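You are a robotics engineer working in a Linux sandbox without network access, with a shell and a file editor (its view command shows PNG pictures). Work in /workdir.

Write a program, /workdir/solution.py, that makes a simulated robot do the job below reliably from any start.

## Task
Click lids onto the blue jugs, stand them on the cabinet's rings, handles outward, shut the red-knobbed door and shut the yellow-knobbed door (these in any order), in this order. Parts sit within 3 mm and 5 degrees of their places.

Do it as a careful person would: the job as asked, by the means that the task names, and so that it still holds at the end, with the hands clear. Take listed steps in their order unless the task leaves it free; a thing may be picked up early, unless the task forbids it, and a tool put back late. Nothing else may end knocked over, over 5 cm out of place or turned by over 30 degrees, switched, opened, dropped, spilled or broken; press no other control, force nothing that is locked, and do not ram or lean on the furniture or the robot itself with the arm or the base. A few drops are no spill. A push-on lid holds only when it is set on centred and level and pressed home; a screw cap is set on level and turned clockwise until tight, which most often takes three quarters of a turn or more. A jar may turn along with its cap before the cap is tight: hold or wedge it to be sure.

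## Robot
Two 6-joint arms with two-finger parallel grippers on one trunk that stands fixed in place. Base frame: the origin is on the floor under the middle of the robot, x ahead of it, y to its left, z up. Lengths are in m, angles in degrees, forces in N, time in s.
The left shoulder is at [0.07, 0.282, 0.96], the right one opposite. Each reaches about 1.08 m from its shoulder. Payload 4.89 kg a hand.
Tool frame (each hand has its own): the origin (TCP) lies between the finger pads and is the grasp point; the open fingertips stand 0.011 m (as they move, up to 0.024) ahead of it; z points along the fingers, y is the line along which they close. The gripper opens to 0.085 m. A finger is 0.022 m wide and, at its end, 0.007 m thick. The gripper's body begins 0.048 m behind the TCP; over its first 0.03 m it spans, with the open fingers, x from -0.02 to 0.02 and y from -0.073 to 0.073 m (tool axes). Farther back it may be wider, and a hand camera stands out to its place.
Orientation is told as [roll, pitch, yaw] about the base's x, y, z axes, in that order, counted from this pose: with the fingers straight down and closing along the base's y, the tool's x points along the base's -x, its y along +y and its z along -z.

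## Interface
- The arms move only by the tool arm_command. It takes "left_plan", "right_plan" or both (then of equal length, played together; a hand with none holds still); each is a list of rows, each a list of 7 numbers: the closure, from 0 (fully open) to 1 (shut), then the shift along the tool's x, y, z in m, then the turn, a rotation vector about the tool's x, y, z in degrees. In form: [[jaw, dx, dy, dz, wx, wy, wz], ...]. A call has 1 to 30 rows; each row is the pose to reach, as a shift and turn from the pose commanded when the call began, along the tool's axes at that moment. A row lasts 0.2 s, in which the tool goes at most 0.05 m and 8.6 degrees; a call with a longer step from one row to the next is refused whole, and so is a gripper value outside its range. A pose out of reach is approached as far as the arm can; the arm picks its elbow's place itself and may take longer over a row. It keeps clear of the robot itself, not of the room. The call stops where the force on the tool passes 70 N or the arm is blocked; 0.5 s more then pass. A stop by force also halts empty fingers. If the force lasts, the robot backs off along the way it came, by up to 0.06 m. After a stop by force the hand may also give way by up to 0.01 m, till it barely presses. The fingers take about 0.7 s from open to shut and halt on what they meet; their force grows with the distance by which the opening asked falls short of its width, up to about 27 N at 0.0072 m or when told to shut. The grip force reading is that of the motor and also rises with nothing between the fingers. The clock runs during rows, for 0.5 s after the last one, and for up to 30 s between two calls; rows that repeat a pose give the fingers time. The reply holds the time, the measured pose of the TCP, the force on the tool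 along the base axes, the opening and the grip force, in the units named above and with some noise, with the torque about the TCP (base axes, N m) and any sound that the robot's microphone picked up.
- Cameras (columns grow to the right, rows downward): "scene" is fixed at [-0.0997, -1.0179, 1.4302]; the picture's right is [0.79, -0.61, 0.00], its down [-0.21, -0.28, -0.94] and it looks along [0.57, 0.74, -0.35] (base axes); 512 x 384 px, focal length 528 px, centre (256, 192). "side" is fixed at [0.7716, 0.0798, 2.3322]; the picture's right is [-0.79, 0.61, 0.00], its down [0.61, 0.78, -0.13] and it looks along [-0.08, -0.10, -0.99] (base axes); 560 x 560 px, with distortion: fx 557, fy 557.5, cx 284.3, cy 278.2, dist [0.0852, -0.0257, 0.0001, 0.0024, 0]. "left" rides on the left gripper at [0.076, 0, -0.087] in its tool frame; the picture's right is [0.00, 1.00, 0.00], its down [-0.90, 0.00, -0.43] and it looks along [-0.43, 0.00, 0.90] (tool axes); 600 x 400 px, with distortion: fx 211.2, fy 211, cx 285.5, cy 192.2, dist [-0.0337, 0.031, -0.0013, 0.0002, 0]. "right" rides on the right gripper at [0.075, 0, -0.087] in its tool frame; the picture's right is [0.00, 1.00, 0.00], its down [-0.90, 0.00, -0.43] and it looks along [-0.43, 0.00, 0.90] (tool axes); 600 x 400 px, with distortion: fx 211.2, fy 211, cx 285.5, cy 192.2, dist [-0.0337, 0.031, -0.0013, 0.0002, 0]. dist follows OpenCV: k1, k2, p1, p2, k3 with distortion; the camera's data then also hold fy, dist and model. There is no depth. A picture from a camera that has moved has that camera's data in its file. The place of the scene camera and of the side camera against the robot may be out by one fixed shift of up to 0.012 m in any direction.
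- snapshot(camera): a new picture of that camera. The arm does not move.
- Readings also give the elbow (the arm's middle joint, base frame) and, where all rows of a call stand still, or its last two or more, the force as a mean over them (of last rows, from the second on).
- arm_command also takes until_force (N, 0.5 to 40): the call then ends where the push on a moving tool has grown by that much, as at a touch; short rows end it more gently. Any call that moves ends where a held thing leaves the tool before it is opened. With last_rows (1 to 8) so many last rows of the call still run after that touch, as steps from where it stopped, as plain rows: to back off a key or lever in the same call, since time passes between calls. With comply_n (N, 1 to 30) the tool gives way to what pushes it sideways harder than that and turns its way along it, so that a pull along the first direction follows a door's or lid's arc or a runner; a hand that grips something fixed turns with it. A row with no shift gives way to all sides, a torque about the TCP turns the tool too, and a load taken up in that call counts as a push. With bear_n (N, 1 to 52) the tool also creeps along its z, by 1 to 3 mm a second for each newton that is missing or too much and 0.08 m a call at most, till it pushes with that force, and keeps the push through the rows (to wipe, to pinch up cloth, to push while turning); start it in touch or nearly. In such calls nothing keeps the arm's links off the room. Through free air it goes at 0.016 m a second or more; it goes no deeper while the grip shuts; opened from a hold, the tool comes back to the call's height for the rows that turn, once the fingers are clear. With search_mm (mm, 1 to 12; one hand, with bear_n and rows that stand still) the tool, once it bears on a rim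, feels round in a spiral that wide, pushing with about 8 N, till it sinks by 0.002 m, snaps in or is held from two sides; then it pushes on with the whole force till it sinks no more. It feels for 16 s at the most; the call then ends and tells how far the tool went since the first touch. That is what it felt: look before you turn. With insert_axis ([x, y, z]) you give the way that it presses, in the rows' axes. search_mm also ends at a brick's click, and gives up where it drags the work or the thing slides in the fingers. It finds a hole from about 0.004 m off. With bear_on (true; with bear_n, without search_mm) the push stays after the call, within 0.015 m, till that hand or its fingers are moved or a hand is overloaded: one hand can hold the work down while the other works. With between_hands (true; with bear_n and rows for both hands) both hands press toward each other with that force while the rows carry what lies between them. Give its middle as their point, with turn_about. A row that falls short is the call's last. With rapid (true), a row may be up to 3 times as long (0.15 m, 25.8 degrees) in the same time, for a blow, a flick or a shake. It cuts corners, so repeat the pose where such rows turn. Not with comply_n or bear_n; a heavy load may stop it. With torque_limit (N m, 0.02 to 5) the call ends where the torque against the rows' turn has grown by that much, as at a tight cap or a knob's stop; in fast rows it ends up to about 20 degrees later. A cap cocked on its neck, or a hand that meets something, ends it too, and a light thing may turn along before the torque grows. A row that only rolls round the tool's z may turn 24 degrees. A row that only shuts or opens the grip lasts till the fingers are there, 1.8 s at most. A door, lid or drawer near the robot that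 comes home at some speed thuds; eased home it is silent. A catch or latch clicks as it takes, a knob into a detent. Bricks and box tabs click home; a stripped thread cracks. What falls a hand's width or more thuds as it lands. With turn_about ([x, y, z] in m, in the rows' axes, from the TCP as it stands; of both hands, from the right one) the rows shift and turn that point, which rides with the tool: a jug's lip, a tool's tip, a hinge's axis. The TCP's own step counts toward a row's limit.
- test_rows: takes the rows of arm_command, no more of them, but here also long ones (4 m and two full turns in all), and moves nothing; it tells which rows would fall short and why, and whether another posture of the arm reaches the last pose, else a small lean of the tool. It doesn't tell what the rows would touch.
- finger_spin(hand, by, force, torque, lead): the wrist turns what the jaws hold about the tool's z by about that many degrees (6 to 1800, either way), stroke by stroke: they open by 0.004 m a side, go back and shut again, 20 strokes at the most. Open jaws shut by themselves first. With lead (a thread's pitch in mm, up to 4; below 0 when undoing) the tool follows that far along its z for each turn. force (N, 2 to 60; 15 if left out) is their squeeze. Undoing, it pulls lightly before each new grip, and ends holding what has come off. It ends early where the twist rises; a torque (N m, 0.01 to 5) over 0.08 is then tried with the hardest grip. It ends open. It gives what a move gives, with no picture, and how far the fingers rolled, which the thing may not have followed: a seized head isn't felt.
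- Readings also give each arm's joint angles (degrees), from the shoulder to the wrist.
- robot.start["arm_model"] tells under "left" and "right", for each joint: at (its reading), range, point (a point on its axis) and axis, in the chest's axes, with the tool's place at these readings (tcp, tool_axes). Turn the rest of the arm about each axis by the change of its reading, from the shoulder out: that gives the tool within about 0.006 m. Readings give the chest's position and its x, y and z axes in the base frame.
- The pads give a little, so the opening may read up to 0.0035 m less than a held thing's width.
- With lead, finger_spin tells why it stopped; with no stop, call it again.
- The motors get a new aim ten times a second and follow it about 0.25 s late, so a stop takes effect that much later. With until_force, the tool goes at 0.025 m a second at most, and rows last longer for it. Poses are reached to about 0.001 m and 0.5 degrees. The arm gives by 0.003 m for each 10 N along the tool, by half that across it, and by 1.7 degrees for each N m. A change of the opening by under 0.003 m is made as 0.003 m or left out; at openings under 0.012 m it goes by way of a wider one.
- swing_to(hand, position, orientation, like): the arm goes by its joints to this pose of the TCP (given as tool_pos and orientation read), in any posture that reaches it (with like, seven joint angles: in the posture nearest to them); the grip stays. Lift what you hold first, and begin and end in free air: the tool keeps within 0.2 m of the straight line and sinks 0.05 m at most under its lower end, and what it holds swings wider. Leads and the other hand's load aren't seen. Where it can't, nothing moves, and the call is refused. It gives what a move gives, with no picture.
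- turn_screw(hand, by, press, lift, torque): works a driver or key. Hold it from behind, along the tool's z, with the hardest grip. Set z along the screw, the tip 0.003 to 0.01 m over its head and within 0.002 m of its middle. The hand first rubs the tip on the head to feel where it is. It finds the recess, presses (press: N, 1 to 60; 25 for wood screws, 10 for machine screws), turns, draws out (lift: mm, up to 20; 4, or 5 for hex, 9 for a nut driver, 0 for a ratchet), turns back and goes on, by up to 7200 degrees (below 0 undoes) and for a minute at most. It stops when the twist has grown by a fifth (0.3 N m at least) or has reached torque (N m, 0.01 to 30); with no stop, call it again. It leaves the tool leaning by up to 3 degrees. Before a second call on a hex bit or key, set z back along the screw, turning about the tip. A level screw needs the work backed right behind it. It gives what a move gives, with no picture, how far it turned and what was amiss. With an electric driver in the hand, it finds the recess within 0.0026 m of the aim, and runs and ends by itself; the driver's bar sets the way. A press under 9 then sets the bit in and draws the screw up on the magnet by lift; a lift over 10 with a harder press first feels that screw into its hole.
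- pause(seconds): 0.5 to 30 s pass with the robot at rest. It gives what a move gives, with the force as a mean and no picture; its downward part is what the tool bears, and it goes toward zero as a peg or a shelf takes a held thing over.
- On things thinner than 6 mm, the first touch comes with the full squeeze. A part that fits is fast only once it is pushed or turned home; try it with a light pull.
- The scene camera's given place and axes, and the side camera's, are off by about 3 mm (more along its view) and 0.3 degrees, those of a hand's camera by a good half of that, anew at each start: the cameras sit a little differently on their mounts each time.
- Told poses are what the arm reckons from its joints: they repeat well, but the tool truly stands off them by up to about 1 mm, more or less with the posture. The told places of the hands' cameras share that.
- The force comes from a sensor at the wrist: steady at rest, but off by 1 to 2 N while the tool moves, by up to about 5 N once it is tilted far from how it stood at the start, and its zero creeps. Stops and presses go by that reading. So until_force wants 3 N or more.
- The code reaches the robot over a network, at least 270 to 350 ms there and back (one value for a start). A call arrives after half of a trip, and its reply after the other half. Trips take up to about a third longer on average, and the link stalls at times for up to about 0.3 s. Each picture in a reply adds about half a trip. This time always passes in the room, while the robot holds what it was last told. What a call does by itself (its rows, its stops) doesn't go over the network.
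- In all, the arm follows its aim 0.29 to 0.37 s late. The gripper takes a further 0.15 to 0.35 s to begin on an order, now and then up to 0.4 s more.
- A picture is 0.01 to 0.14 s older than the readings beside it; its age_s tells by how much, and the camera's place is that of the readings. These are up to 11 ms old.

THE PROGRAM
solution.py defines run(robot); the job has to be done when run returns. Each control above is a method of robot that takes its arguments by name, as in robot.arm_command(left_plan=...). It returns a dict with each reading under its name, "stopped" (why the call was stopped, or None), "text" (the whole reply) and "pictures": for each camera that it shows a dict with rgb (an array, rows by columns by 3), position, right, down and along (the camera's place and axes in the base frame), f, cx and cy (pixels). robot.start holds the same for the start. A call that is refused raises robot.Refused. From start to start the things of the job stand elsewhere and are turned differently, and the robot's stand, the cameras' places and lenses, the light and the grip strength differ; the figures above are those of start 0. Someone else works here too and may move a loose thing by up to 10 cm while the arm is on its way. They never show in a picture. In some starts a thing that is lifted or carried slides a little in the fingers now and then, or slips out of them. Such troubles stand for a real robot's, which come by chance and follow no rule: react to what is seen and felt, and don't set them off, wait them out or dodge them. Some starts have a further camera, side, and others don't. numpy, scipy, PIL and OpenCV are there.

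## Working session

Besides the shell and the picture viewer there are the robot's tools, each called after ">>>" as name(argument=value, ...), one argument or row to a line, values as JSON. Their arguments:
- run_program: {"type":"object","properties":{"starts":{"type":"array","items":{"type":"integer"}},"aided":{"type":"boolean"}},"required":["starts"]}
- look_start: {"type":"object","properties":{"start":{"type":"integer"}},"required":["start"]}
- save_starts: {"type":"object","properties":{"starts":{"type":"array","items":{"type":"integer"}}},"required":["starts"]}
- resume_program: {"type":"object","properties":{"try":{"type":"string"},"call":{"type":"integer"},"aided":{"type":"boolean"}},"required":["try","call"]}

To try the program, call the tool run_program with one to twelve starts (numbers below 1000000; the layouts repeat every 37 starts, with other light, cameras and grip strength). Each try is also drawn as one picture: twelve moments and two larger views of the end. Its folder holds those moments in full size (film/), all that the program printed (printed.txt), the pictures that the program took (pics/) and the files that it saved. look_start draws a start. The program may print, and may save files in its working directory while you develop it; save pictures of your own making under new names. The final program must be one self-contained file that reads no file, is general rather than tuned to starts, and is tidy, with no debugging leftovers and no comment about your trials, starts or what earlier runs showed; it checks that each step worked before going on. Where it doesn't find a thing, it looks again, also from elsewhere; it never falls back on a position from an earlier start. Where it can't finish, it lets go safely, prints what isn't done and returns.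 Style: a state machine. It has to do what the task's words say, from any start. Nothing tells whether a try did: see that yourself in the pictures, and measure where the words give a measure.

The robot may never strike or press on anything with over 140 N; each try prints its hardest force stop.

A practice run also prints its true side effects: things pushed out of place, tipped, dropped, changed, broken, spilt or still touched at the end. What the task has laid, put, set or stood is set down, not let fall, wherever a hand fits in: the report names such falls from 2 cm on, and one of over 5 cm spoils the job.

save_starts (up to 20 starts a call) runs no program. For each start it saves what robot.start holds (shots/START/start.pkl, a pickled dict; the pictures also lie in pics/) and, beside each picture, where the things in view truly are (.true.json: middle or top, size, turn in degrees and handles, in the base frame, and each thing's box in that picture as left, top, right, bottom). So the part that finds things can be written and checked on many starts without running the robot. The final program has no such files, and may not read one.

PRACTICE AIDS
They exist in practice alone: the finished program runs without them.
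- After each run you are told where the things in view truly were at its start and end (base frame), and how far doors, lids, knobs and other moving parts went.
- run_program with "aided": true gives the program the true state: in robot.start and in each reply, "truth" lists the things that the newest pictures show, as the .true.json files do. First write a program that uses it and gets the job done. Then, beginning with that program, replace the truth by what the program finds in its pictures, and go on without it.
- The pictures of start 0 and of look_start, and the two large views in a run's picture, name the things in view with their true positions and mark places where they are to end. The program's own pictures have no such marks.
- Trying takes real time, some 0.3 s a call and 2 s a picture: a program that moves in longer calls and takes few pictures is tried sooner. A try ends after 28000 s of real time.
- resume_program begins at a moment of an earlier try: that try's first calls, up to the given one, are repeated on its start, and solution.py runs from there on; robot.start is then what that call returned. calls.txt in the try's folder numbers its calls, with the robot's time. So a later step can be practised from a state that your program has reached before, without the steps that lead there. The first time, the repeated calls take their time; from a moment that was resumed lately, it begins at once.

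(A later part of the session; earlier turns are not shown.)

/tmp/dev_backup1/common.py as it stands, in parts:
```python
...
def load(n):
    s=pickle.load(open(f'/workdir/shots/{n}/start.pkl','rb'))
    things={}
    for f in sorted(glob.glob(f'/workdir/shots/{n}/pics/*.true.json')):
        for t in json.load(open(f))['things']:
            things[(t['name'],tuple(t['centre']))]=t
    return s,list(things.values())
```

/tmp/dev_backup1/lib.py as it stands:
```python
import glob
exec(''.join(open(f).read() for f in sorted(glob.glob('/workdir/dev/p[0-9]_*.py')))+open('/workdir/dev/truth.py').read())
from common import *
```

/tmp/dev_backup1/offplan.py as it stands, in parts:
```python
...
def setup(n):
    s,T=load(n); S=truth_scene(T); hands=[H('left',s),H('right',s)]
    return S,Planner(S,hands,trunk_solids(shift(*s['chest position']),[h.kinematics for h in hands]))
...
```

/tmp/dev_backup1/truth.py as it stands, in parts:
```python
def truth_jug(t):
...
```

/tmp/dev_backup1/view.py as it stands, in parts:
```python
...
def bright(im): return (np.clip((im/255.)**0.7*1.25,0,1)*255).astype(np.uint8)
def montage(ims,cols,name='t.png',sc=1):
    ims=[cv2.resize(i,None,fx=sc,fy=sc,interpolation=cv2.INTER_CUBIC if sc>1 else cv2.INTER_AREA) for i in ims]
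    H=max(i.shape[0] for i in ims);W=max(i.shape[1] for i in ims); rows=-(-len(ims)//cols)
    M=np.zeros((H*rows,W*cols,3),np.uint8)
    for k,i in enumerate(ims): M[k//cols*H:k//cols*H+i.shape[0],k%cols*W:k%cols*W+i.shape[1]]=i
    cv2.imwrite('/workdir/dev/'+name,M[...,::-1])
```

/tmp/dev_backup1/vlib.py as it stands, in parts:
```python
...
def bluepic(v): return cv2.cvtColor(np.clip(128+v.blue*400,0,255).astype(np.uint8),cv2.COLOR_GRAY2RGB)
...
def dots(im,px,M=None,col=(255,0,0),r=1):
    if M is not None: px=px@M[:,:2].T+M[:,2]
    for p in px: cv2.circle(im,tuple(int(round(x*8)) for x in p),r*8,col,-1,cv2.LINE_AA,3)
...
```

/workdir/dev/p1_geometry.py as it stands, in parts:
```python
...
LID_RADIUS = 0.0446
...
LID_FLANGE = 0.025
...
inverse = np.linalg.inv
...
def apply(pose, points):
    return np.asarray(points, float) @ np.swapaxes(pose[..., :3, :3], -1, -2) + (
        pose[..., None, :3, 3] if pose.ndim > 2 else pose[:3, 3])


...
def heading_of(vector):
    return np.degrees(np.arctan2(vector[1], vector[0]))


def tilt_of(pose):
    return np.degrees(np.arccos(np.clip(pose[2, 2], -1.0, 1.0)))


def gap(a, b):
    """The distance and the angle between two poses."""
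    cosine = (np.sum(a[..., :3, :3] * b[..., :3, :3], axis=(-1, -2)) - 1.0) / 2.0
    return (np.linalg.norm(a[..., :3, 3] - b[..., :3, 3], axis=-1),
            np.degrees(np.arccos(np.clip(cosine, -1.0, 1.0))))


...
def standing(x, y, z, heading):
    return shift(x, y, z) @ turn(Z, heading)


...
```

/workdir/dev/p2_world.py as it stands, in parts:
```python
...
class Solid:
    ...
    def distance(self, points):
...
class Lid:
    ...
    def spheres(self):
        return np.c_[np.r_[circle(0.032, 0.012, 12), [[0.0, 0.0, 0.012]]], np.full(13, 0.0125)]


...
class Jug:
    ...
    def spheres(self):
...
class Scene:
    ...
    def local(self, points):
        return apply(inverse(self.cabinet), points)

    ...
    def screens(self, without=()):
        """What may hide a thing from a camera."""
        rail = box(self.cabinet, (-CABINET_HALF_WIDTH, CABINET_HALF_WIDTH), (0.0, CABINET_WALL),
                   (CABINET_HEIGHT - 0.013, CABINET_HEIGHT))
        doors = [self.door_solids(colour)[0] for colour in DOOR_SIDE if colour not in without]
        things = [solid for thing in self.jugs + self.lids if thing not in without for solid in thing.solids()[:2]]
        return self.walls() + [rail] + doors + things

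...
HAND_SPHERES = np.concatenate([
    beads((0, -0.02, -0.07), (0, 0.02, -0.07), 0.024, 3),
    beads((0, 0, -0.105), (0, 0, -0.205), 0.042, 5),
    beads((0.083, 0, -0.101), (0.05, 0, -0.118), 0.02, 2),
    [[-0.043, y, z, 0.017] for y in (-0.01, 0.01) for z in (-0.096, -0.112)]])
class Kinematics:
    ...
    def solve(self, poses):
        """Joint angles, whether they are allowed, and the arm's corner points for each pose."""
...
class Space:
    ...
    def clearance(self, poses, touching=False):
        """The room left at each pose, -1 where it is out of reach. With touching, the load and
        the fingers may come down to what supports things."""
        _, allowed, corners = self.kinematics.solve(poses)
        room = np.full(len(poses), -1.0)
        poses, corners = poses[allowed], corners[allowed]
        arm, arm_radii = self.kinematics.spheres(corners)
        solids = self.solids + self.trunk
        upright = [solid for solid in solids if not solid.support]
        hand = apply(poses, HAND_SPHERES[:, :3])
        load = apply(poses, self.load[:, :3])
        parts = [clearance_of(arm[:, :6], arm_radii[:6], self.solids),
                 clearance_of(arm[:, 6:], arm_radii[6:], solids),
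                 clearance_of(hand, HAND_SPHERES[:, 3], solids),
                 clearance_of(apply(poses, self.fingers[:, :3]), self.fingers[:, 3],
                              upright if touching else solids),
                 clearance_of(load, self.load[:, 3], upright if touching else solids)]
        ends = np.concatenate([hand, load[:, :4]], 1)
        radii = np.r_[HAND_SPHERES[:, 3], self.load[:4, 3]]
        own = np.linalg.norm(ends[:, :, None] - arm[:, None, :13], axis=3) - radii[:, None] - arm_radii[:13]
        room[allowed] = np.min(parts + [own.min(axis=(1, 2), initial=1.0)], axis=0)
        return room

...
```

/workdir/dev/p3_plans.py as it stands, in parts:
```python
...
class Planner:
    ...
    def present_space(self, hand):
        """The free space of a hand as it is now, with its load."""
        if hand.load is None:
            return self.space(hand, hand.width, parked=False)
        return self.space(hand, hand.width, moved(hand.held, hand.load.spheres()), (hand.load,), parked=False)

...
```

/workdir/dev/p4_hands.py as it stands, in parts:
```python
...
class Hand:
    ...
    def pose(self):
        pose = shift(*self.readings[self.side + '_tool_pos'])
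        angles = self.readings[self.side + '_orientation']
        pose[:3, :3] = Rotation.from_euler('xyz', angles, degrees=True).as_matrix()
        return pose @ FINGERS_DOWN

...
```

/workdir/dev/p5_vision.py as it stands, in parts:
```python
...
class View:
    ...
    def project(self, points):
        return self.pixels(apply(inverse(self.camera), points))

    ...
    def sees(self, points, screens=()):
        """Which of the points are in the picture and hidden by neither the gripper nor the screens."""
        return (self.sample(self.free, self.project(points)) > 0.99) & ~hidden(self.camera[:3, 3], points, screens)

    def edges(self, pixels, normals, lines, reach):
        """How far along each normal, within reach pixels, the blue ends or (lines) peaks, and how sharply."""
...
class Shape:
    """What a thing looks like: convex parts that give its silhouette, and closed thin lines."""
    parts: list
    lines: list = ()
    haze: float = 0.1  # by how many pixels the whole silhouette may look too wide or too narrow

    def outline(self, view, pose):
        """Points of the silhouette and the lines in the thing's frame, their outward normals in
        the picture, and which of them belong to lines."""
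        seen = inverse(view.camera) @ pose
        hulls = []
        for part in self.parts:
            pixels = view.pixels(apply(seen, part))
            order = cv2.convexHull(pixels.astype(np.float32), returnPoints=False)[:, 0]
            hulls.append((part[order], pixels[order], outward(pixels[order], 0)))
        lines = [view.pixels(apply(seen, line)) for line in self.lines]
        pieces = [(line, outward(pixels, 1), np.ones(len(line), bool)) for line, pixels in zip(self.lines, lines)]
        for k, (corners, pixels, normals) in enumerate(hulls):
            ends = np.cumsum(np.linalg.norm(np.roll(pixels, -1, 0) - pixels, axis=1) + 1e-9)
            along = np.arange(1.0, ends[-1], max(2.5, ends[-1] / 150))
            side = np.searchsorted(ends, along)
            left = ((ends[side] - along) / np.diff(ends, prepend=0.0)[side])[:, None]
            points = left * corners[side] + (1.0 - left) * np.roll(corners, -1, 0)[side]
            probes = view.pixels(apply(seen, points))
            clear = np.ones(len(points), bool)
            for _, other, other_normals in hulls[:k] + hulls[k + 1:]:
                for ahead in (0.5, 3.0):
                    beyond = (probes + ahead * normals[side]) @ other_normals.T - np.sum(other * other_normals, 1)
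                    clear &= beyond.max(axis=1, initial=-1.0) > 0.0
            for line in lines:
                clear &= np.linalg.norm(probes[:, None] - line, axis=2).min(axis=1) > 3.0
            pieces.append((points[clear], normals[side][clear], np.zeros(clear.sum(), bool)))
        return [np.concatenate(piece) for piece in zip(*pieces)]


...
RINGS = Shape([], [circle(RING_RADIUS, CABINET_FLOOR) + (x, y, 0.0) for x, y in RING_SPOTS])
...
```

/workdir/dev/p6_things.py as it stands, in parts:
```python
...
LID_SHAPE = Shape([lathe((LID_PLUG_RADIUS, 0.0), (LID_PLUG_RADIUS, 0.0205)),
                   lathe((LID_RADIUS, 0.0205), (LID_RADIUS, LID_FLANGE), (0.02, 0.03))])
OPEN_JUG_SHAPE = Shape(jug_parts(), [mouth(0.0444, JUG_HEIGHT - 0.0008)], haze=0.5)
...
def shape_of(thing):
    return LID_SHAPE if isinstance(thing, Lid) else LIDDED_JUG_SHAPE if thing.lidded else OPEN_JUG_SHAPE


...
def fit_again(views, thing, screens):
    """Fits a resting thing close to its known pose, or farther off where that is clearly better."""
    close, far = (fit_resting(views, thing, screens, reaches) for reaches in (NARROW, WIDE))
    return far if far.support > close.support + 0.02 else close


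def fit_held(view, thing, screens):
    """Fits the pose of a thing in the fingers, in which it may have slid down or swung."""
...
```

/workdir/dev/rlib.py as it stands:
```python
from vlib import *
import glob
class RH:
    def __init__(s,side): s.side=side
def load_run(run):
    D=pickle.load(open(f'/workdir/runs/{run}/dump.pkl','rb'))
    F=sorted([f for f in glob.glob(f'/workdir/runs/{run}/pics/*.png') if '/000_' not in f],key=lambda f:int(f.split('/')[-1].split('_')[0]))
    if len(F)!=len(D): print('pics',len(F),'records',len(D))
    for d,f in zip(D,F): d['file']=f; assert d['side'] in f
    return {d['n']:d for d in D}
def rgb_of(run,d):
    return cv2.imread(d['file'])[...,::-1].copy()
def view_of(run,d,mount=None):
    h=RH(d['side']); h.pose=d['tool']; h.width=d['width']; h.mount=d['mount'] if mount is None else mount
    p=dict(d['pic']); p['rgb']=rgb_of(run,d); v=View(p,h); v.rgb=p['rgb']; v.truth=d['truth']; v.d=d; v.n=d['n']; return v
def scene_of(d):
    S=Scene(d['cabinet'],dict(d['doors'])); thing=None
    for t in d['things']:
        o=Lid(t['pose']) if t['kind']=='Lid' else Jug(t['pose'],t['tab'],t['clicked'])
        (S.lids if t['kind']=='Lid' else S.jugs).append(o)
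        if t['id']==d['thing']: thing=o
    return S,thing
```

```bash
cd /workdir/dev; cat > q4.py <<'EOF'
from rlib import *
import offplan
np.set_printoptions(precision=3, suppress=True, linewidth=200)
for run,n in (('013_start17',17),('013_start35',35)):
    D=load_run(run); S0,P=offplan.setup(n)
    last={}
    for k,d in list(D.items())[:12]:
        last[d['side']]=d['tool']; print(k,d['side'],d['state'],d['tool'][:3,3],'tilt %.0f'%(180-tilt_of(d['tool'])),P.hands[d['side']=='right'].kinematics.solve(d['tool'][None])[0])
    S=P.scene; S.jugs=[];S.lids=[];S.surveyed=False; S.doors=d['doors']; S.cabinet=d['cabinet']
    for h in P.hands: h.pose=h.aim=last[h.side]; h.width=0.0;h.load=None;h.opening=0.0
    h=P.hands[0]; sp=P.present_space(h)
    print('park',h.park[:3,3],S.local(h.park[:3,3]),'room',sp.clearance(np.array([h.pose,h.park])))
    _,al,corners=h.kinematics.solve(h.park[None]); arm,r=h.kinematics.spheres(corners)
    for k,s in enumerate(sp.solids):
        c=min((s.distance(arm[0])-r).min(),(s.distance(apply(h.park,HAND_SPHERES[:,:3]))-HAND_SPHERES[:,3]).min())
        if c<0.03: print('  solid',k,c,S.local(s.pose[:3,3]),s.half)
EOF
python3 q4.py
```

```text
4 left find_cabinet [0.519 0.24  1.2  ] tilt 28 [[  2.445 -17.117 106.986 117.348  83.875 -11.031]]
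8 right find_cabinet [ 0.52 -0.24  1.2 ] tilt 28 [[  2.776 -16.982 106.91  117.486  84.271 -10.643]]
12 left survey [ 0.614 -0.088  0.978] tilt 44 [[ 44.641  37.321  78.423 129.87  132.011  69.394]]
14 left survey [ 0.781 -0.022  1.033] tilt 16 [[ 26.721  51.164  34.516  90.951 105.235  71.001]]
16 left survey [0.841 0.069 1.049] tilt 2 [[ 14.775  57.917  17.03   76.497  88.58  -45.204]]
18 left survey [ 0.576 -0.114  1.093] tilt 16 [[ 40.73   34.914  52.919  88.944 105.862  85.589]]
20 left survey [0.535 0.155 1.093] tilt 16 [[ 21.4     3.71   96.56  106.64  104.49   65.604]]
22 left survey [0.358 0.191 1.093] tilt 16 [[ 26.68  -19.293 115.825 101.551 105.107  71.028]]
24 left survey [0.308 0.353 1.092] tilt 16 [[ -5.925 -44.664 128.646  96.451  99.944  37.986]]
park [0.42 0.56 1.2 ] [-0.668  0.15   0.484] room [0.043 0.008]
  solid 11 0.008048850484366613 [0.    0.045 0.087] (np.float64(1.0), np.float64(0.255), np.float64(0.087))
4 left find_cabinet [0.52 0.24 1.2 ] tilt 28 [[  2.851 -16.91  106.813 117.496  84.461 -10.838]]
8 right find_cabinet [ 0.52 -0.24  1.2 ] tilt 28 [[  2.624 -16.989 106.86  117.316  84.225 -10.965]]
10 right survey [ 0.583 -0.219  0.98 ] tilt 44 [[ -7.656   3.94  131.699 165.956  56.292 -43.194]]
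12 right survey [ 0.732 -0.191  1.002] tilt 30 [[ -1.971  24.265  88.044 119.755  60.751 -74.852]]
15 right survey [ 0.77  -0.002  1.051] tilt 2 [[21.726 50.443 30.414 80.714 92.098 96.627]]
17 right survey [ 0.612 -0.301  1.095] tilt 16 [[ -7.181   1.31   99.684 110.806  77.298 -51.114]]
19 right survey [ 0.881 -0.344  1.095] tilt 16 [[ -7.9    40.082  46.124  95.858  77.177 -51.84 ]]
21 right survey [ 0.915 -0.521  1.094] tilt 16 [[-19.832  50.992  26.08   83.84   75.466 -63.996]]
23 right survey [ 0.98  -0.543  1.06 ] tilt 30 [[-20.306  49.879  41.084 116.02   73.129 -31.657]]
25 right survey [ 0.703 -0.258  1.115] tilt 2 [[   1.699   21.715   67.981   89.393   87.812 -103.103]]
27 right survey [ 0.914 -0.373  1.099] tilt 16 [[ -9.599  46.721  34.04   90.351  76.881 -53.68 ]]
29 right survey [ 0.939 -0.518  1.099] tilt 16 [[-17.516  50.743  27.787  92.381  81.323 -31.46 ]]
park [0.42 0.56 1.2 ] [-0.664  0.255  0.476] room [0. 0.]
  solid 11 0.0004295240640639908 [0.    0.045 0.087] (np.float64(1.0), np.float64(0.255), np.float64(0.087))
```

```bash
cd /workdir/dev; cat truth.py zoom.py pics.py; sed -i 's/clearance_of(arm\[:, :6\], arm_radii\[:6\], self.solids)/clearance_of(arm[:, 1:6], arm_radii[1:6], self.solids)/' p2_world.py; python3 pics.py 013_start3 358,374,433,473
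```

```text
def truth_jug(t):
    c=np.array(t['centre']); hp=np.array(t['handles'][0])
    if t['tilt']<30:
        h=t['yaw']-90; a=c-0.0185*turn(Z,h)[:3,0]
        return standing(a[0],a[1],round(c[2]-0.0735,4)-0.0005,h)
    best=None
    for side in LYING_WAYS:
        for h in t['yaw']-90+np.arange(-20,20,0.5):
            P=lying(0,0,0.71,h,side); cc=apply(P,[0.0185,0,0.0735]); hh=apply(P,[0.0805,0,0.093])
            e=np.linalg.norm(((hh-cc)-(hp-c)))+0.001*max(0,abs(wrap(h-(t['yaw']-90)))-15)
            if best is None or e<best[0]: best=(e,shift(*(c-cc)[:2])@P,side,h,cc[2],hh[2])
    return best[1]
def truth_scene(T):
    D={t['name']:t for t in T}
    r=np.array(D['red-knobbed door']['pivot']);y=np.array(D['yellow-knobbed door']['pivot'])
    S=Scene(standing(*((r+y)/2),round(heading_of(y-r))))
    S.doors={'red':D['red-knobbed door']['now'],'yellow':D['yellow-knobbed door']['now']}
    S.jugs=[Jug(truth_jug(t)) for t in T if t['name']=='small blue jug']
    S.lids=[Lid(standing(*t['centre'][:2],t['centre'][2]-0.023,t['yaw']+90)) for t in T if t['name']=='blue lid']
    return S
from rlib import *
run=sys.argv[1]; D=load_run(run); ims=[]
for n in map(int,sys.argv[2].split(',')):
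    d=D[n]; v=view_of(run,d); S,th=scene_of(d)
    if d['load']==d['thing']: th.pose=fit_held(v,th,S.screens((th,))).pose
    x0,y0,w,h=map(int,sys.argv[3].split(',')); k=900/w
    M=np.float32([[k,0,-x0*k],[0,k,-y0*k]]); im=cv2.warpAffine(bright(v.rgb),M,(900,int(h*k)),flags=cv2.INTER_CUBIC)
    for t in S.jugs+S.lids:
        if (inverse(v.camera)@t.pose)[2,3]>0.03 and np.linalg.norm(t.middle-v.camera[:3,3])<0.3:
            if t is not th: t.pose=fit_again([v],t,S.screens((t,))).pose
            p,_,_=shape_of(t).outline(v,t.pose); w_=apply(t.pose,p); dots(im,v.project(w_)[v.sees(w_,S.screens((t,)))],M)
    ims.append(im)
montage(ims,2)
from rlib import *
run=sys.argv[1]; D=load_run(run); ims=[]
for n in map(int,sys.argv[2].split(',')):
    d=D[n]; im=bright(rgb_of(run,d)).copy(); cv2.putText(im,f"{n} {d['state']}",(5,18),0,0.6,(255,255,0),1)
    if len(sys.argv)>3:
        v=view_of(run,d); S,th=scene_of(d)
        for t in S.jugs+S.lids:
            if (inverse(v.camera)@t.pose)[2,3]>0.03:
                p,_,_=shape_of(t).outline(v,t.pose); w=apply(t.pose,p); dots(im,v.project(w)[v.sees(w,S.screens((t,)))][::2])
    ims.append(im)
montage(ims,3 if len(ims)>4 else 2)
```

View /workdir/dev/t.png

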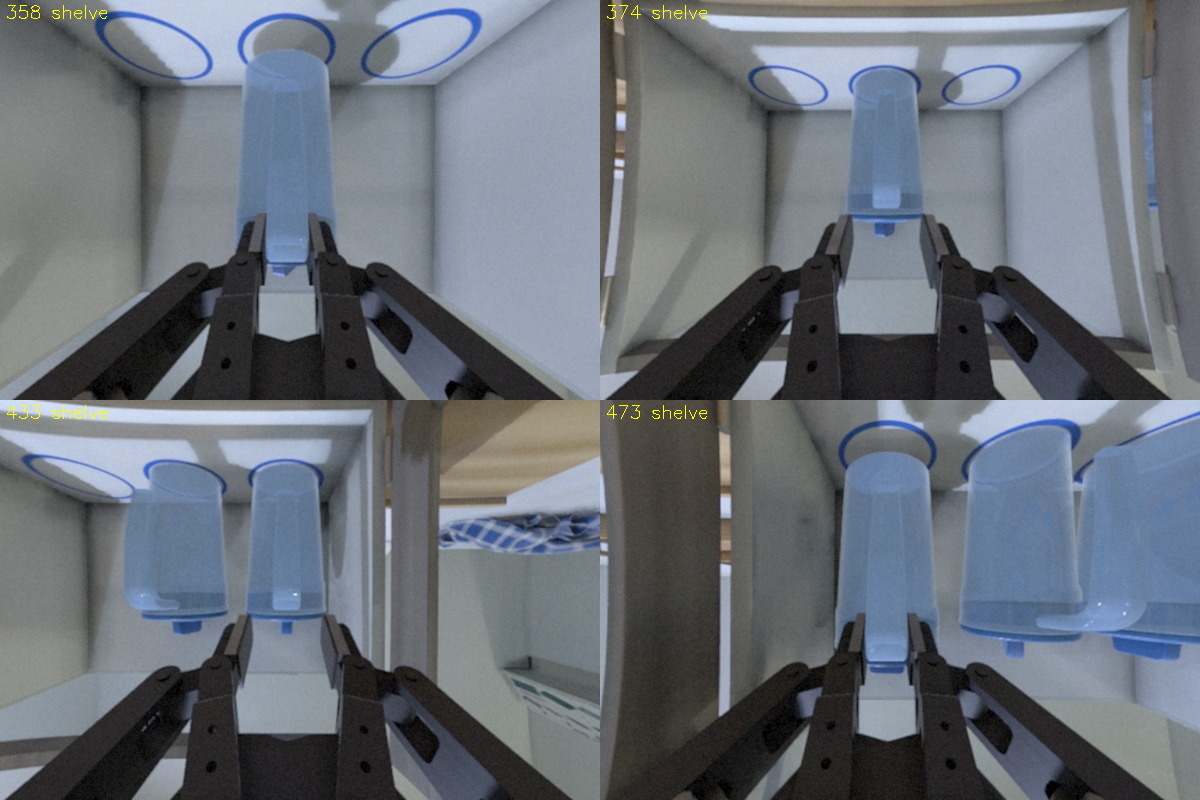

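```bash
cd /workdir/dev; cat > q5.py <<'EOF'
from rlib import *
def true_cab(D):
    T=[t for d in D.values() for t in d['truth'] or []]; P={t['name'][0]:np.array(t['pivot']) for t in T if 'knobbed' in t['name']}
    cab=[t for t in T if t['name']=='jug cabinet']; C=standing(*(P['r']+P['y'])/2,round(heading_of(P['y']-P['r'])))
    if cab: C[:2,3]=(C[:2,3]+np.array(cab[0]['centre'][:2])-0.0785*C[:2,1])/2
    return C
if __name__=='__main__':
  run=sys.argv[1]; D=load_run(run); ims=[]; C=true_cab(D)
  for n in map(int,sys.argv[2].split(',')):
    d=D[n]; v=view_of(run,d); S,th=scene_of(d)
    J=min([truth_jug(t) for t in d['truth'] if t['name']=='small blue jug'],key=lambda p:gap(p,th.pose)[0])
    print(n,'true jug in cab',apply(inverse(C),J[:3,3])*1000)
    c=v.project(J[:3,3]); w,h=130,70; x0,y0=c[0]-w/2,c[1]-h/2; k=600/w
    M=np.float32([[k,0,-x0*k],[0,k,-y0*k]])
    for src in (bright(v.rgb),bluepic(v)):
        im=cv2.warpAffine(src,M,(600,int(h*k)),flags=cv2.INTER_CUBIC)
        p,_,_=shape_of(th).outline(v,J); dots(im,v.project(apply(J,p)),M)
        for l in RINGS.lines: dots(im,v.project(apply(C,l)),M,(255,255,0))
        ims.append(im)
  montage(ims,2)
EOF
python3 q5.py 013_start3 358,374,433
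```

```text
358 true jug in cab [ 0.68 93.1  32.  ]
374 true jug in cab [-0.03 93.81 10.  ]
433 true jug in cab [-111.75   95.22   10.  ]
```

View /workdir/dev/t.png

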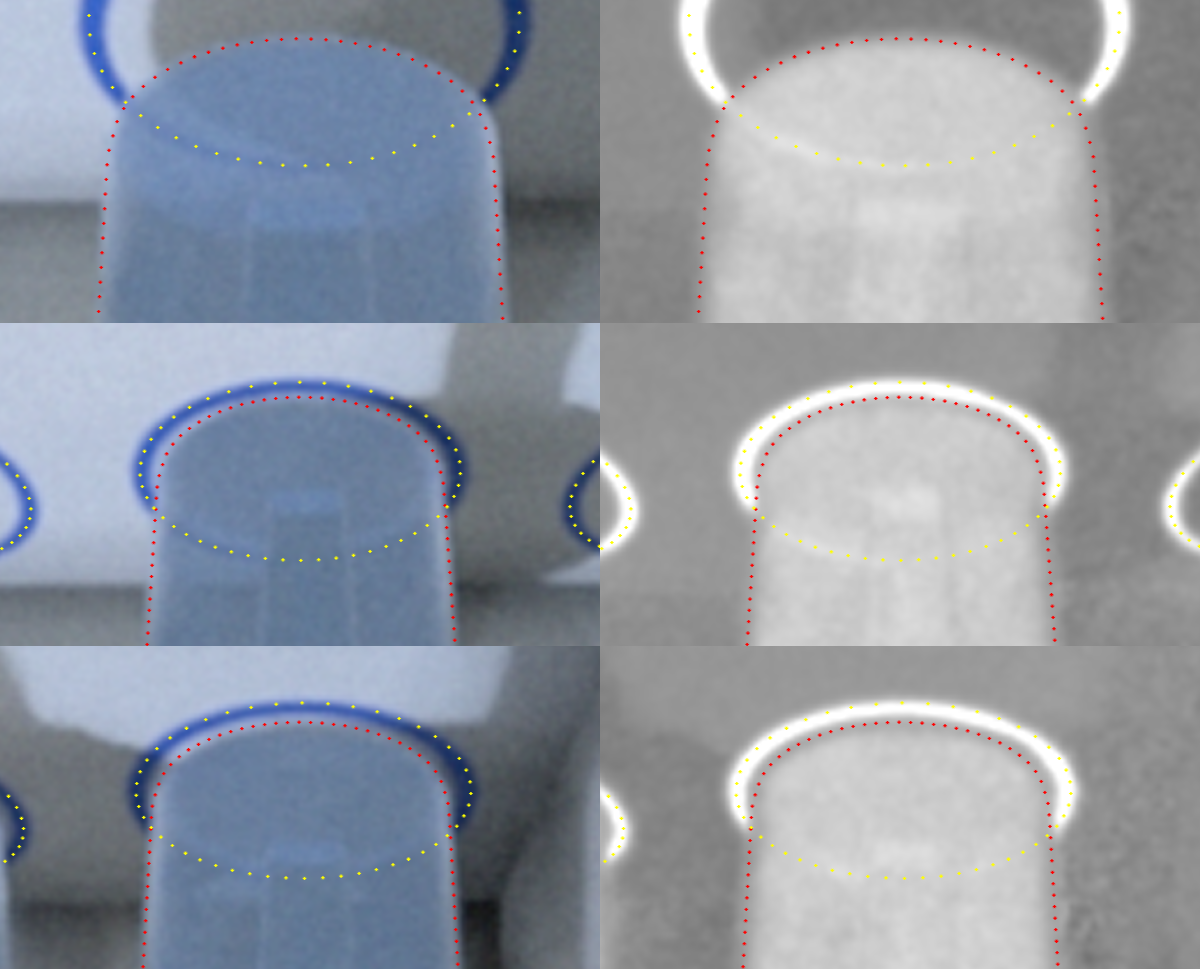

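```bash
cd /workdir/dev; cat > q6.py <<'EOF'
from q5 import *
np.set_printoptions(precision=2, suppress=True, linewidth=200)
for run in sys.argv[1:]:
    D=load_run(run); rows={}
    for n,d in D.items():
        if d['kind']!='shelve' or not d['truth']: continue
        v=view_of(run,d); S,th=scene_of(d)
        J=[truth_jug(t) for t in d['truth'] if t['name']=='small blue jug']
        if not J: continue
        J=min(J,key=lambda p:gap(p,th.pose)[0])
        if gap(J,th.pose)[0]>0.02: continue
        p,nm,l=shape_of(th).outline(v,J); w=apply(J,p); seen=v.sees(w,S.screens((th,))); p,nm,l,w=p[seen],nm[seen],l[seen],w[seen]
        off,st=v.edges(v.project(w),nm,l,3.0); off2,st2=v.edges(v.project(w),nm,l,2.0)
        mm=apply(inverse(v.camera),w)[:,2]/v.focal[0]*1000; r=np.hypot(p[:,0],p[:,1])
        out=[]
        for name,m in (('body',(p[:,2]>0.015)&(p[:,2]<0.115)&(r<0.046)),('collar',(p[:,2]>0.121)&(p[:,2]<0.146)&(r<0.05)),('lid',(p[:,2]>0.1475))):
            a,b=m&(p[:,1]>0.02)&(st>0.02),m&(p[:,1]<-0.02)&(st>0.02)
            out+=[(np.median((o*mm)[a])+np.median((o*mm)[b]))/2 if min(a.sum(),b.sum())>=2 else np.nan for o in (off,off2)]
        out.append(np.median(mm))
        rows.setdefault(d['state']+('H' if d['load']==d['thing'] else ''),[]).append(out)
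    for k,r in rows.items():
        r=np.array(r); print(run,'%-10s'%k,len(r),'body,collar,lid(blue,crisp) mm/px',np.nanmean(r,0),'sd',np.nanstd(r,0)[:2])
EOF
python3 -W ignore q6.py 012_start2 012_start13 013_start0 013_start3 013_start16 013_start32; python3 -c "
import pickle;D=pickle.load(open('/workdir/runs/013_start3/dump.pkl','rb'));print([t for t in D[-1]['truth']][:3])"
```

```text
012_start2 approach   6 body,collar,lid(blue,crisp) mm/px [-0.52 -0.42  0.02  0.3  -0.28 -0.47  1.03] sd [0.49 0.28]
012_start2 take       3 body,collar,lid(blue,crisp) mm/px [-0.28 -0.3    nan   nan -0.53  0.16  0.86] sd [0.46 0.35]
012_start2 takeH      3 body,collar,lid(blue,crisp) mm/px [-0.26 -0.23 -0.63 -0.55   nan   nan  0.86] sd [0.43 0.38]
012_start2 carryH     3 body,collar,lid(blue,crisp) mm/px [-0.25 -0.51  0.13  0.2    nan   nan  0.86] sd [0.28 0.37]
012_start2 shelveH    5 body,collar,lid(blue,crisp) mm/px [-0.05  0.14 -0.43 -0.44   nan   nan  0.85] sd [0.63 0.27]
012_start2 shelve     3 body,collar,lid(blue,crisp) mm/px [-0.43 -0.22 -1.13 -0.37 -0.69 -0.3   1.13] sd [0.81 0.27]
012_start13 approach   6 body,collar,lid(blue,crisp) mm/px [-0.24  0.02  0.02 -0.16 -0.23  0.19  1.01] sd [1.08 0.67]
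012_start13 take       3 body,collar,lid(blue,crisp) mm/px [-0.47 -0.09   nan   nan  0.55  1.1   0.85] sd [0.37 0.27]
012_start13 takeH      3 body,collar,lid(blue,crisp) mm/px [-0.64 -0.41 -0.33 -0.09   nan   nan  0.85] sd [0.47 0.4 ]
012_start13 carryH     3 body,collar,lid(blue,crisp) mm/px [-0.32 -0.17  0.03  0.     nan   nan  0.85] sd [0.25 0.52]
012_start13 shelveH    6 body,collar,lid(blue,crisp) mm/px [ 0.31  0.39 -0.2  -0.15   nan   nan  0.85] sd [0.5  0.16]
012_start13 shelve     3 body,collar,lid(blue,crisp) mm/px [ 0.09  0.15 -0.5  -0.04 -0.04  0.89  1.13] sd [0.58 0.01]
013_start0 approach   10 body,collar,lid(blue,crisp) mm/px [-0.58 -0.64 -0.75 -0.51 -1.07 -0.83  1.11] sd [0.38 0.44]
013_start0 take       5 body,collar,lid(blue,crisp) mm/px [-0.2  -0.37   nan   nan -1.05 -0.39  0.85] sd [0.52 0.56]
013_start0 takeH      5 body,collar,lid(blue,crisp) mm/px [-0.48 -0.65 -0.55 -0.37   nan   nan  0.85] sd [0.5  0.64]
013_start0 carryH     5 body,collar,lid(blue,crisp) mm/px [-0.8  -0.71 -0.36 -0.35   nan   nan  0.85] sd [0.21 0.17]
013_start0 shelveH    7 body,collar,lid(blue,crisp) mm/px [-0.24 -0.11 -0.81 -0.66   nan   nan  0.85] sd [0.68 0.33]
013_start0 shelve     4 body,collar,lid(blue,crisp) mm/px [-0.79 -0.39 -1.47 -0.54 -1.43 -0.73  1.12] sd [0.66 0.41]
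013_start3 approach   8 body,collar,lid(blue,crisp) mm/px [-0.66 -0.13 -0.27 -0.25 -0.56 -0.27  1.01] sd [0.6  1.08]
013_start3 take       4 body,collar,lid(blue,crisp) mm/px [-0.26 -0.3    nan   nan -0.66 -0.45  0.84] sd [0.3  0.27]
013_start3 takeH      4 body,collar,lid(blue,crisp) mm/px [-0.31 -0.25 -0.38 -0.31   nan   nan  0.84] sd [0.25 0.22]
013_start3 carryH     4 body,collar,lid(blue,crisp) mm/px [-0.79 -0.37 -1.13 -0.85   nan   nan  0.83] sd [0.27 0.26]
013_start3 shelveH    6 body,collar,lid(blue,crisp) mm/px [-0.78 -0.12 -0.79 -0.57   nan   nan  0.84] sd [0.21 0.29]
013_start3 shelve     2 body,collar,lid(blue,crisp) mm/px [-1.46 -0.27 -1.79 -0.7  -1.15  0.12  1.12] sd [0.18 0.14]
013_start3 set_down   1 body,collar,lid(blue,crisp) mm/px [-0.57 -0.61 -1.37 -0.74 -1.49 -0.4   1.09] sd [0. 0.]
013_start16 approach   6 body,collar,lid(blue,crisp) mm/px [-1.11 -0.68 -0.58 -0.3  -0.13  0.32  1.01] sd [0.49 0.39]
013_start16 take       3 body,collar,lid(blue,crisp) mm/px [-0.63 -0.62   nan   nan  0.54  1.11  0.84] sd [0.3 0.5]
013_start16 takeH      3 body,collar,lid(blue,crisp) mm/px [-0.71 -0.46 -0.56 -0.32   nan   nan  0.84] sd [0.14 0.28]
013_start16 carryH     3 body,collar,lid(blue,crisp) mm/px [-0.84 -0.59 -0.53 -0.27   nan   nan  0.84] sd [0.28 0.41]
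013_start16 shelveH    5 body,collar,lid(blue,crisp) mm/px [-0.58 -0.13 -0.45 -0.3    nan   nan  0.84] sd [0.54 0.25]
013_start16 shelve     3 body,collar,lid(blue,crisp) mm/px [-1.08 -0.55 -1.8  -0.7  -0.37  0.73  1.12] sd [0.52 0.29]
013_start32 approach   10 body,collar,lid(blue,crisp) mm/px [ 0.12 -0.3  -0.63 -0.54 -0.96 -0.65  1.01] sd [1.   0.34]
013_start32 take       5 body,collar,lid(blue,crisp) mm/px [-0.07 -0.4    nan   nan   nan   nan  0.84] sd [0.12 0.33]
013_start32 takeH      5 body,collar,lid(blue,crisp) mm/px [-0.24 -0.46 -0.8  -0.58   nan   nan  0.84] sd [0.51 0.39]
013_start32 carryH     5 body,collar,lid(blue,crisp) mm/px [-0.33 -0.24 -0.36 -0.26   nan   nan  0.84] sd [0.67 0.55]
013_start32 shelveH    9 body,collar,lid(blue,crisp) mm/px [-0.56 -0.21 -0.75 -0.61   nan   nan  0.84] sd [0.46 0.58]
013_start32 shelve     3 body,collar,lid(blue,crisp) mm/px [-1.29 -0.52 -1.96 -0.97 -1.86 -0.73  1.13] sd [0.6  0.25]
[{'name': 'small blue jug', 'centre': [0.79, 0.22, 0.806], 'size': [0.09, 0.135, 0.147], 'yaw': -46.0, 'tilt': 0, 'foot_top_z': [0.732, 0.879], 'handles': [[0.745, 0.177, 0.825]]}, {'name': 'small blue jug', 'centre': [0.949, 0.062, 0.822], 'size': [0.09, 0.135, 0.147], 'yaw': -44.0, 'tilt': 1, 'foot_top_z': [0.748, 0.897], 'handles': [[0.906, 0.017, 0.843]]}, {'name': 'small blue jug', 'centre': [0.868, 0.14, 0.806], 'size': [0.09, 0.135, 0.147], 'yaw': -46.0, 'tilt': 0, 'foot_top_z': [0.732, 0.879], 'handles': [[0.823, 0.097, 0.825]]}]
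```

```bash
cd /workdir/runs; awk '/APPROACH #40/,/recover/' 013_start32/log.txt | cut -c1-150 | head -12; awk '/APPROACH #183/,/recover/' 013_start32/log.txt | grep -v "touch" | cut -c1-150 | uniq -c | awk '!/feel left/ || n++<3'; cd ../dev; python3 zoom.py 013_start3 178,181 160,20,260,170; cp t.png t1.png; python3 - <<'EOF'
from rlib import *
D=load_run('013_start32'); print([(n,d['state']) for n,d in D.items() if 183<n<280])
EOF
```

```text
APPROACH #40 t=85 real=76 right Lid tab 0>0 (0.00,-0.12)>(0.39,0.02)  c11.0
    locate #44 Lid n1 sup 0.99/0.99 cnt 95 moved [-0.1 -0.3  0. ] 0.0deg err [-1.6 -0.6 -1.7]  dyaw -1 tilt 0/0
    locate #46 Lid n2 sup 0.91/0.87 cnt 114 moved [0.2 0.1 0. ] 0.0deg err [-1.4 -0.5 -1.7]  dyaw -1 tilt 0/0
 take #47 t=110 real=89 
      #48 r stop='touch' F=[ 0.6 -0.1  0. ] w=0.0399 []
    feel left 14.8
TROUBLE take the fingers met something on their way in
 recover #48 t=113 real=91 
      1 APPROACH #183 t=436 real=389 right Lid tab 0>0 (-0.12,-0.07)>(0.11,-0.08)  c1.0
      1     locate #188 Lid n1 sup 0.99/0.99 cnt 90 moved [2.  0.4 0. ] 0.0deg err [ 0.2  0.6 -1.7]  dyaw -1 tilt 0/0
      1     locate #191 Lid n2 sup 0.92/0.92 cnt 118 moved [-0.3 -0.3  0. ] 0.0deg err [-0.   0.3 -1.7]  dyaw -1 tilt 0/0
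      1  take #192 t=464 real=404 
      1     locate #194 Lid n1 sup 0.80/0.80 cnt 120 moved [-0.  -0.5  0. ] 0.0deg err [-0.1 -0.3 -1.7]  dyaw -1 tilt 0/0
      1     held #197 Lid sup 0.93 cnt 118 w 0.0119 moved [-0.8 -0.7  0.6] 0.0deg err [-0.5 -0.2 -1. ]  dyaw 0 tilt 0/0
      1  carry #197 t=472 real=409 
      1     held #200 Lid sup 0.55 cnt 116 w 0.0119 moved [-0.5 -0.6 -0.3] 0.0deg err [-0.4 -0.7 -0.9]  dyaw 0 tilt 0/0
      1  seat_lid #200 t=479 real=417 
      1     held #201 Lid sup 0.63 cnt 101 w 0.0119 moved [2.2 1.9 3.2] 6.2deg err [-0.1 -0.5  2.2]  dyaw 0 tilt 0/6
      1     locate #203 Jug n1 sup 0.87/0.87 cnt 106 moved [-0.5 -0.4  0. ] 0.3deg err [-1.1 -0.1 -2.2] [-0.2 -0.3 -1.7] dyaw -0 tilt 0/0
      1     held #205 Lid sup 0.62 cnt 114 w 0.0119 moved [0.9 0.2 0.9] 2.0deg err [-0.2 -0.7  2.5]  dyaw 0 tilt 6/2
      1     locate #205 Jug n2 sup 0.66/0.90 cnt 43 moved [-0.3  0.3  0. ] 0.2deg err [-1.3  0.2 -2.2] [-0.2 -0.  -1.7] dyaw -1 tilt 0/0
      1     feel left 23.8
      1     feel left 23.0
      1     feel left 22.3
      1  seat_lid #225 t=522 real=454 
      1     held #226 Lid sup 0.73 cnt 118 w 0.0119 moved [-5.3 -4.1 -3.1] 14.1deg err [-1.1 -0.9 -0.6]  dyaw -0 tilt 9/14
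      1     locate #229 Jug n1 sup 0.87/0.87 cnt 88 moved [-0.9  0.3  0. ] 0.6deg err [-1.5 -0.5 -2.2] [-1.  -0.8 -1.7] dyaw 0 tilt 0/0
      1     held #231 Lid sup 0.63 cnt 121 w 0.0119 moved [5.8 4.1 1.8] 13.3deg err [ 1.2 -0.7 -0.4]  dyaw -0 tilt 6/13
      1     locate #231 Jug n2 sup 0.72/0.79 cnt 90 moved [0.6 1.2 0. ] 0.8deg err [-1.1  0.6 -2.2] [-1.5  0.3 -1.7] dyaw 1 tilt 0/0
      1  seat_lid #251 t=570 real=494 
      1     held #252 Lid sup 0.70 cnt 119 w 0.0119 moved [-5.5 -4.   0.3] 12.3deg err [-0.9 -1.5 -1.2]  dyaw -0 tilt 8/13
      1     locate #255 Jug n1 sup 0.86/0.86 cnt 90 moved [-1.  -1.4  0. ] 1.4deg err [-1.6 -0.8 -2.2] [-1.5 -1.  -1.7] dyaw 1 tilt 0/0
      1     held #257 Lid sup 0.61 cnt 122 w 0.0119 moved [5.3 3.7 1.2] 12.7deg err [ 1.1 -0.4  0. ]  dyaw -0 tilt 4/12
      1     locate #257 Jug n2 sup 0.72/0.79 cnt 86 moved [0.6 1.1 0. ] 0.7deg err [-1.2  0.3 -2.2] [-1.8  0.1 -1.7] dyaw 1 tilt 0/0
      1  seat_lid #276 t=616 real=531 
      1 TROUBLE seat_lid the lid does not go onto the jug
      1  recover #276 t=616 real=531 
[(188, 'approach'), (191, 'approach'), (194, 'take'), (197, 'take'), (200, 'carry'), (201, 'seat_lid'), (203, 'seat_lid'), (205, 'seat_lid'), (226, 'seat_lid'), (229, 'seat_lid'), (231, 'seat_lid'), (252, 'seat_lid'), (255, 'seat_lid'), (257, 'seat_lid')]
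```

View /workdir/dev/t1.png

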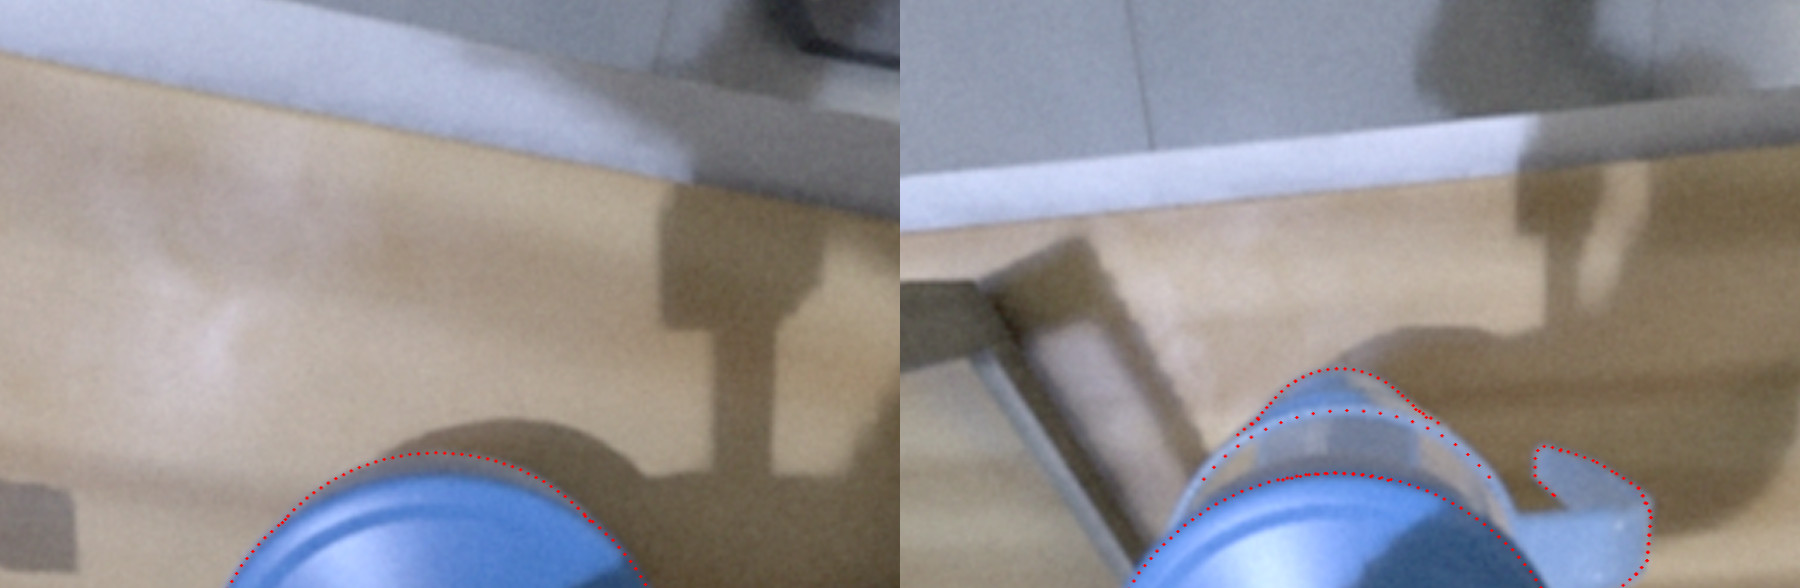

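```bash
cd /workdir/dev; python3 - <<'EOF'
import re
s=open('p5_vision.py').read()
s=s.replace("""    haze: float = 0.1  # by how many pixels the whole silhouette may look too wide or too narrow
""","""    haze: float = 0.1  # by how many pixels the whole silhouette may look too wide or too narrow
    layered: bool = False  # whether a part shows its edge in front of the parts before it
""")
s=s.replace("in hulls[:k] + hulls[k + 1:]:","in hulls[:0 if self.layered else k] + hulls[k + 1:]:")
open('p5_vision.py','w').write(s)
s=open('p6_things.py').read()
s=s.replace("(LID_RADIUS, LID_FLANGE), (0.02, 0.03))])","(LID_RADIUS, LID_FLANGE), (0.02, 0.03))], layered=True)")
open('p6_things.py','w').write(s)
EOF
cat > q7.py <<'EOF'
# lids: held and resting fits vs truth, layered or not
from rlib import *
np.set_printoptions(precision=2, suppress=True, linewidth=200)
R=['012_start2','012_start13','013_start0','013_start3','013_start16','013_start32','013_start35']
res={}
for run in R:
    D=load_run(run); prev=None
    for n,d in D.items():
        if not d['truth'] or d['thing'] is None: continue
        S,th=scene_of(d)
        if not isinstance(th,Lid): continue
        v=view_of(run,d); C=[t for t in d['truth'] if t['name']=='blue lid']
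        if not C: continue
        t=min(C,key=lambda t:np.linalg.norm(t['centre']-th.middle)); held=d['load']==d['thing']
        if held and d['state']=='take': H0=inverse(v.tool)@th.pose
        if held: th.pose=v.tool@H0
        for lay in (False,True):
            LID_SHAPE.layered=lay
            f=fit_held(v,th,S.screens((th,))) if held else fit_again([v],th,S.screens((th,)))
            e=v.tool[:3,:3].T@(apply(f.pose,[0,0,0.023])-t['centre'])*1000
            if np.linalg.norm(e)<20: res.setdefault((held,d['state'],lay),[]).append([*e,f.support,tilt_of(f.pose)-t['tilt']])
            if held and lay and (abs(tilt_of(f.pose)-t['tilt'])>1.6 or t['tilt']>2 or f.support<0.6): print(run,n,e,'%.2f'%f.support,'tilt true',t['tilt'],'fit %.1f'%tilt_of(f.pose))
for k,r in sorted(res.items()):
    r=np.array(r); print(k,len(r),'mean',r.mean(0),'sd',r.std(0),'minsup %.2f'%r[:,3].min())
EOF
python3 q7.py
```

```text
012_start2 51 [ 0.33  0.58 -0.75] 0.80 tilt true 0 fit 2.8
012_start2 55 [ 0.41  0.53 -0.  ] 0.81 tilt true 0 fit 2.7
012_start2 56 [0.37 0.51 0.25] 0.80 tilt true 0 fit 2.3
012_start2 58 [0.15 0.98 0.1 ] 0.84 tilt true 0 fit 2.8
012_start2 60 [-0.    0.87 -0.38] 0.81 tilt true 0 fit 2.2
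012_start2 115 [-0.22  0.99 -0.01] 0.83 tilt true 0 fit 2.8
012_start13 51 [ 0.59 -0.36 -1.65] 0.86 tilt true 0 fit 2.2
012_start13 55 [-0.53 -0.23 -1.21] 0.77 tilt true 0 fit 2.7
012_start13 56 [-0.49 -0.31 -1.41] 0.79 tilt true 0 fit 2.9
012_start13 58 [ 0.28 -0.81 -1.17] 0.77 tilt true 0 fit 3.1
012_start13 60 [-0.25 -0.79 -1.12] 0.78 tilt true 0 fit 2.8
012_start13 88 [-1.03  0.42 -0.13] 0.50 tilt true 0 fit 0.3
012_start13 89 [-1.16  0.4  -0.1 ] 0.48 tilt true 0 fit 0.3
012_start13 91 [ 0.02  0.25 -0.68] 0.45 tilt true 0 fit 0.2
012_start13 93 [-0.58 -0.51 -0.24] 0.50 tilt true 0 fit 0.2
013_start0 87 [ 0.49 -0.22  0.75] 0.85 tilt true 0 fit 2.5
013_start0 91 [ 0.68 -0.31 -0.55] 0.74 tilt true 0 fit 1.9
013_start0 92 [ 0.74 -0.37 -0.57] 0.74 tilt true 0 fit 2.0
013_start3 50 [ 0.84  0.66 -1.01] 0.80 tilt true 0 fit 2.0
013_start3 55 [ 0.65  0.24 -1.14] 0.71 tilt true 2 fit 0.1
013_start3 85 [0.14 0.27 0.46] 0.87 tilt true 0 fit 2.8
013_start3 121 [-0.13 -0.3   0.63] 0.80 tilt true 0 fit 2.4
013_start3 125 [ 0.57 -0.78  1.19] 0.81 tilt true 0 fit 1.6
013_start3 126 [ 0.56 -0.76  1.01] 0.82 tilt true 0 fit 1.9
013_start3 128 [0.27 0.04 0.75] 0.89 tilt true 0 fit 2.4
013_start3 130 [ 0.02 -0.52  0.57] 0.86 tilt true 0 fit 2.0
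013_start3 181 [0.34 0.3  0.12] 0.58 tilt true 1 fit 0.5
013_start3 296 [ 0.13  0.43 -0.58] 0.79 tilt true 0 fit 2.2
013_start3 299 [ 0.29  0.58 -0.79] 0.80 tilt true 0 fit 2.1
013_start3 300 [ 0.   -0.28 -0.81] 0.80 tilt true 0 fit 2.4
013_start3 302 [ 0.71  0.32 -1.14] 0.77 tilt true 1 fit 2.9
013_start3 304 [ 0.39  0.48 -0.87] 0.81 tilt true 1 fit 3.4
013_start32 205 [ 1.3  -0.24  1.48] 0.65 tilt true 6 fit 11.1
013_start32 226 [1.07 0.03 0.91] 0.74 tilt true 9 fit 15.3
013_start32 229 [ 0.36 -0.15  2.15] 0.68 tilt true 8 fit 8.0
013_start32 231 [-0.04 -0.87  1.95] 0.63 tilt true 6 fit 5.8
013_start32 252 [ 1.21 -0.49  1.32] 0.72 tilt true 8 fit 14.3
013_start32 255 [ 0.36 -0.06  2.04] 0.68 tilt true 8 fit 7.7
013_start32 257 [-0.28 -0.51  1.31] 0.61 tilt true 4 fit 4.3
013_start32 320 [ 1.05  0.06 -1.27] 0.87 tilt true 0 fit 2.4
013_start32 323 [ 0.16 -1.45  0.49] 0.72 tilt true 0 fit 1.9
013_start32 324 [ 1.14 -1.02  0.08] 0.71 tilt true 0 fit 1.8
013_start32 326 [ 1.23 -1.43  0.32] 0.73 tilt true 0 fit 2.2
013_start32 328 [ 0.24 -0.6  -0.01] 0.71 tilt true 0 fit 2.0
013_start35 51 [-0.47  0.49 -3.  ] 0.90 tilt true 0 fit 1.8
(False, 'approach', False) 51 mean [0.87 0.23 0.22 0.93 0.01] sd [0.55 0.54 1.33 0.07 0.03] minsup 0.65
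(False, 'approach', True) 51 mean [0.82 0.24 0.24 0.91 0.01] sd [0.6  0.54 1.33 0.08 0.03] minsup 0.61
(False, 'take', False) 23 mean [0.44 0.42 0.17 0.81 0.01] sd [0.32 0.55 1.38 0.1  0.03] minsup 0.50
(False, 'take', True) 23 mean [0.24 0.43 0.19 0.74 0.01] sd [0.33 0.56 1.36 0.05 0.03] minsup 0.59
(True, 'carry', False) 21 mean [0.16 0.07 0.05 0.73 0.5 ] sd [0.62 0.61 0.96 0.09 1.7 ] minsup 0.55
(True, 'carry', True) 21 mean [-0.1   0.04  0.05  0.71  0.65] sd [0.64 0.63 0.84 0.08 1.  ] minsup 0.50
(True, 'seat_lid', False) 66 mean [0.34 0.03 0.22 0.74 0.27] sd [0.64 0.64 0.93 0.1  1.2 ] minsup 0.54
(True, 'seat_lid', True) 66 mean [0.06 0.02 0.14 0.72 0.88] sd [0.65 0.66 0.96 0.08 1.53] minsup 0.45
(True, 'take', False) 23 mean [ 0.55  0.26 -0.08  0.9   0.09] sd [0.49 0.48 0.98 0.05 0.15] minsup 0.79
(True, 'take', True) 23 mean [ 0.36  0.26 -0.31  0.82  1.18] sd [0.47 0.47 1.02 0.05 1.11] minsup 0.71
```

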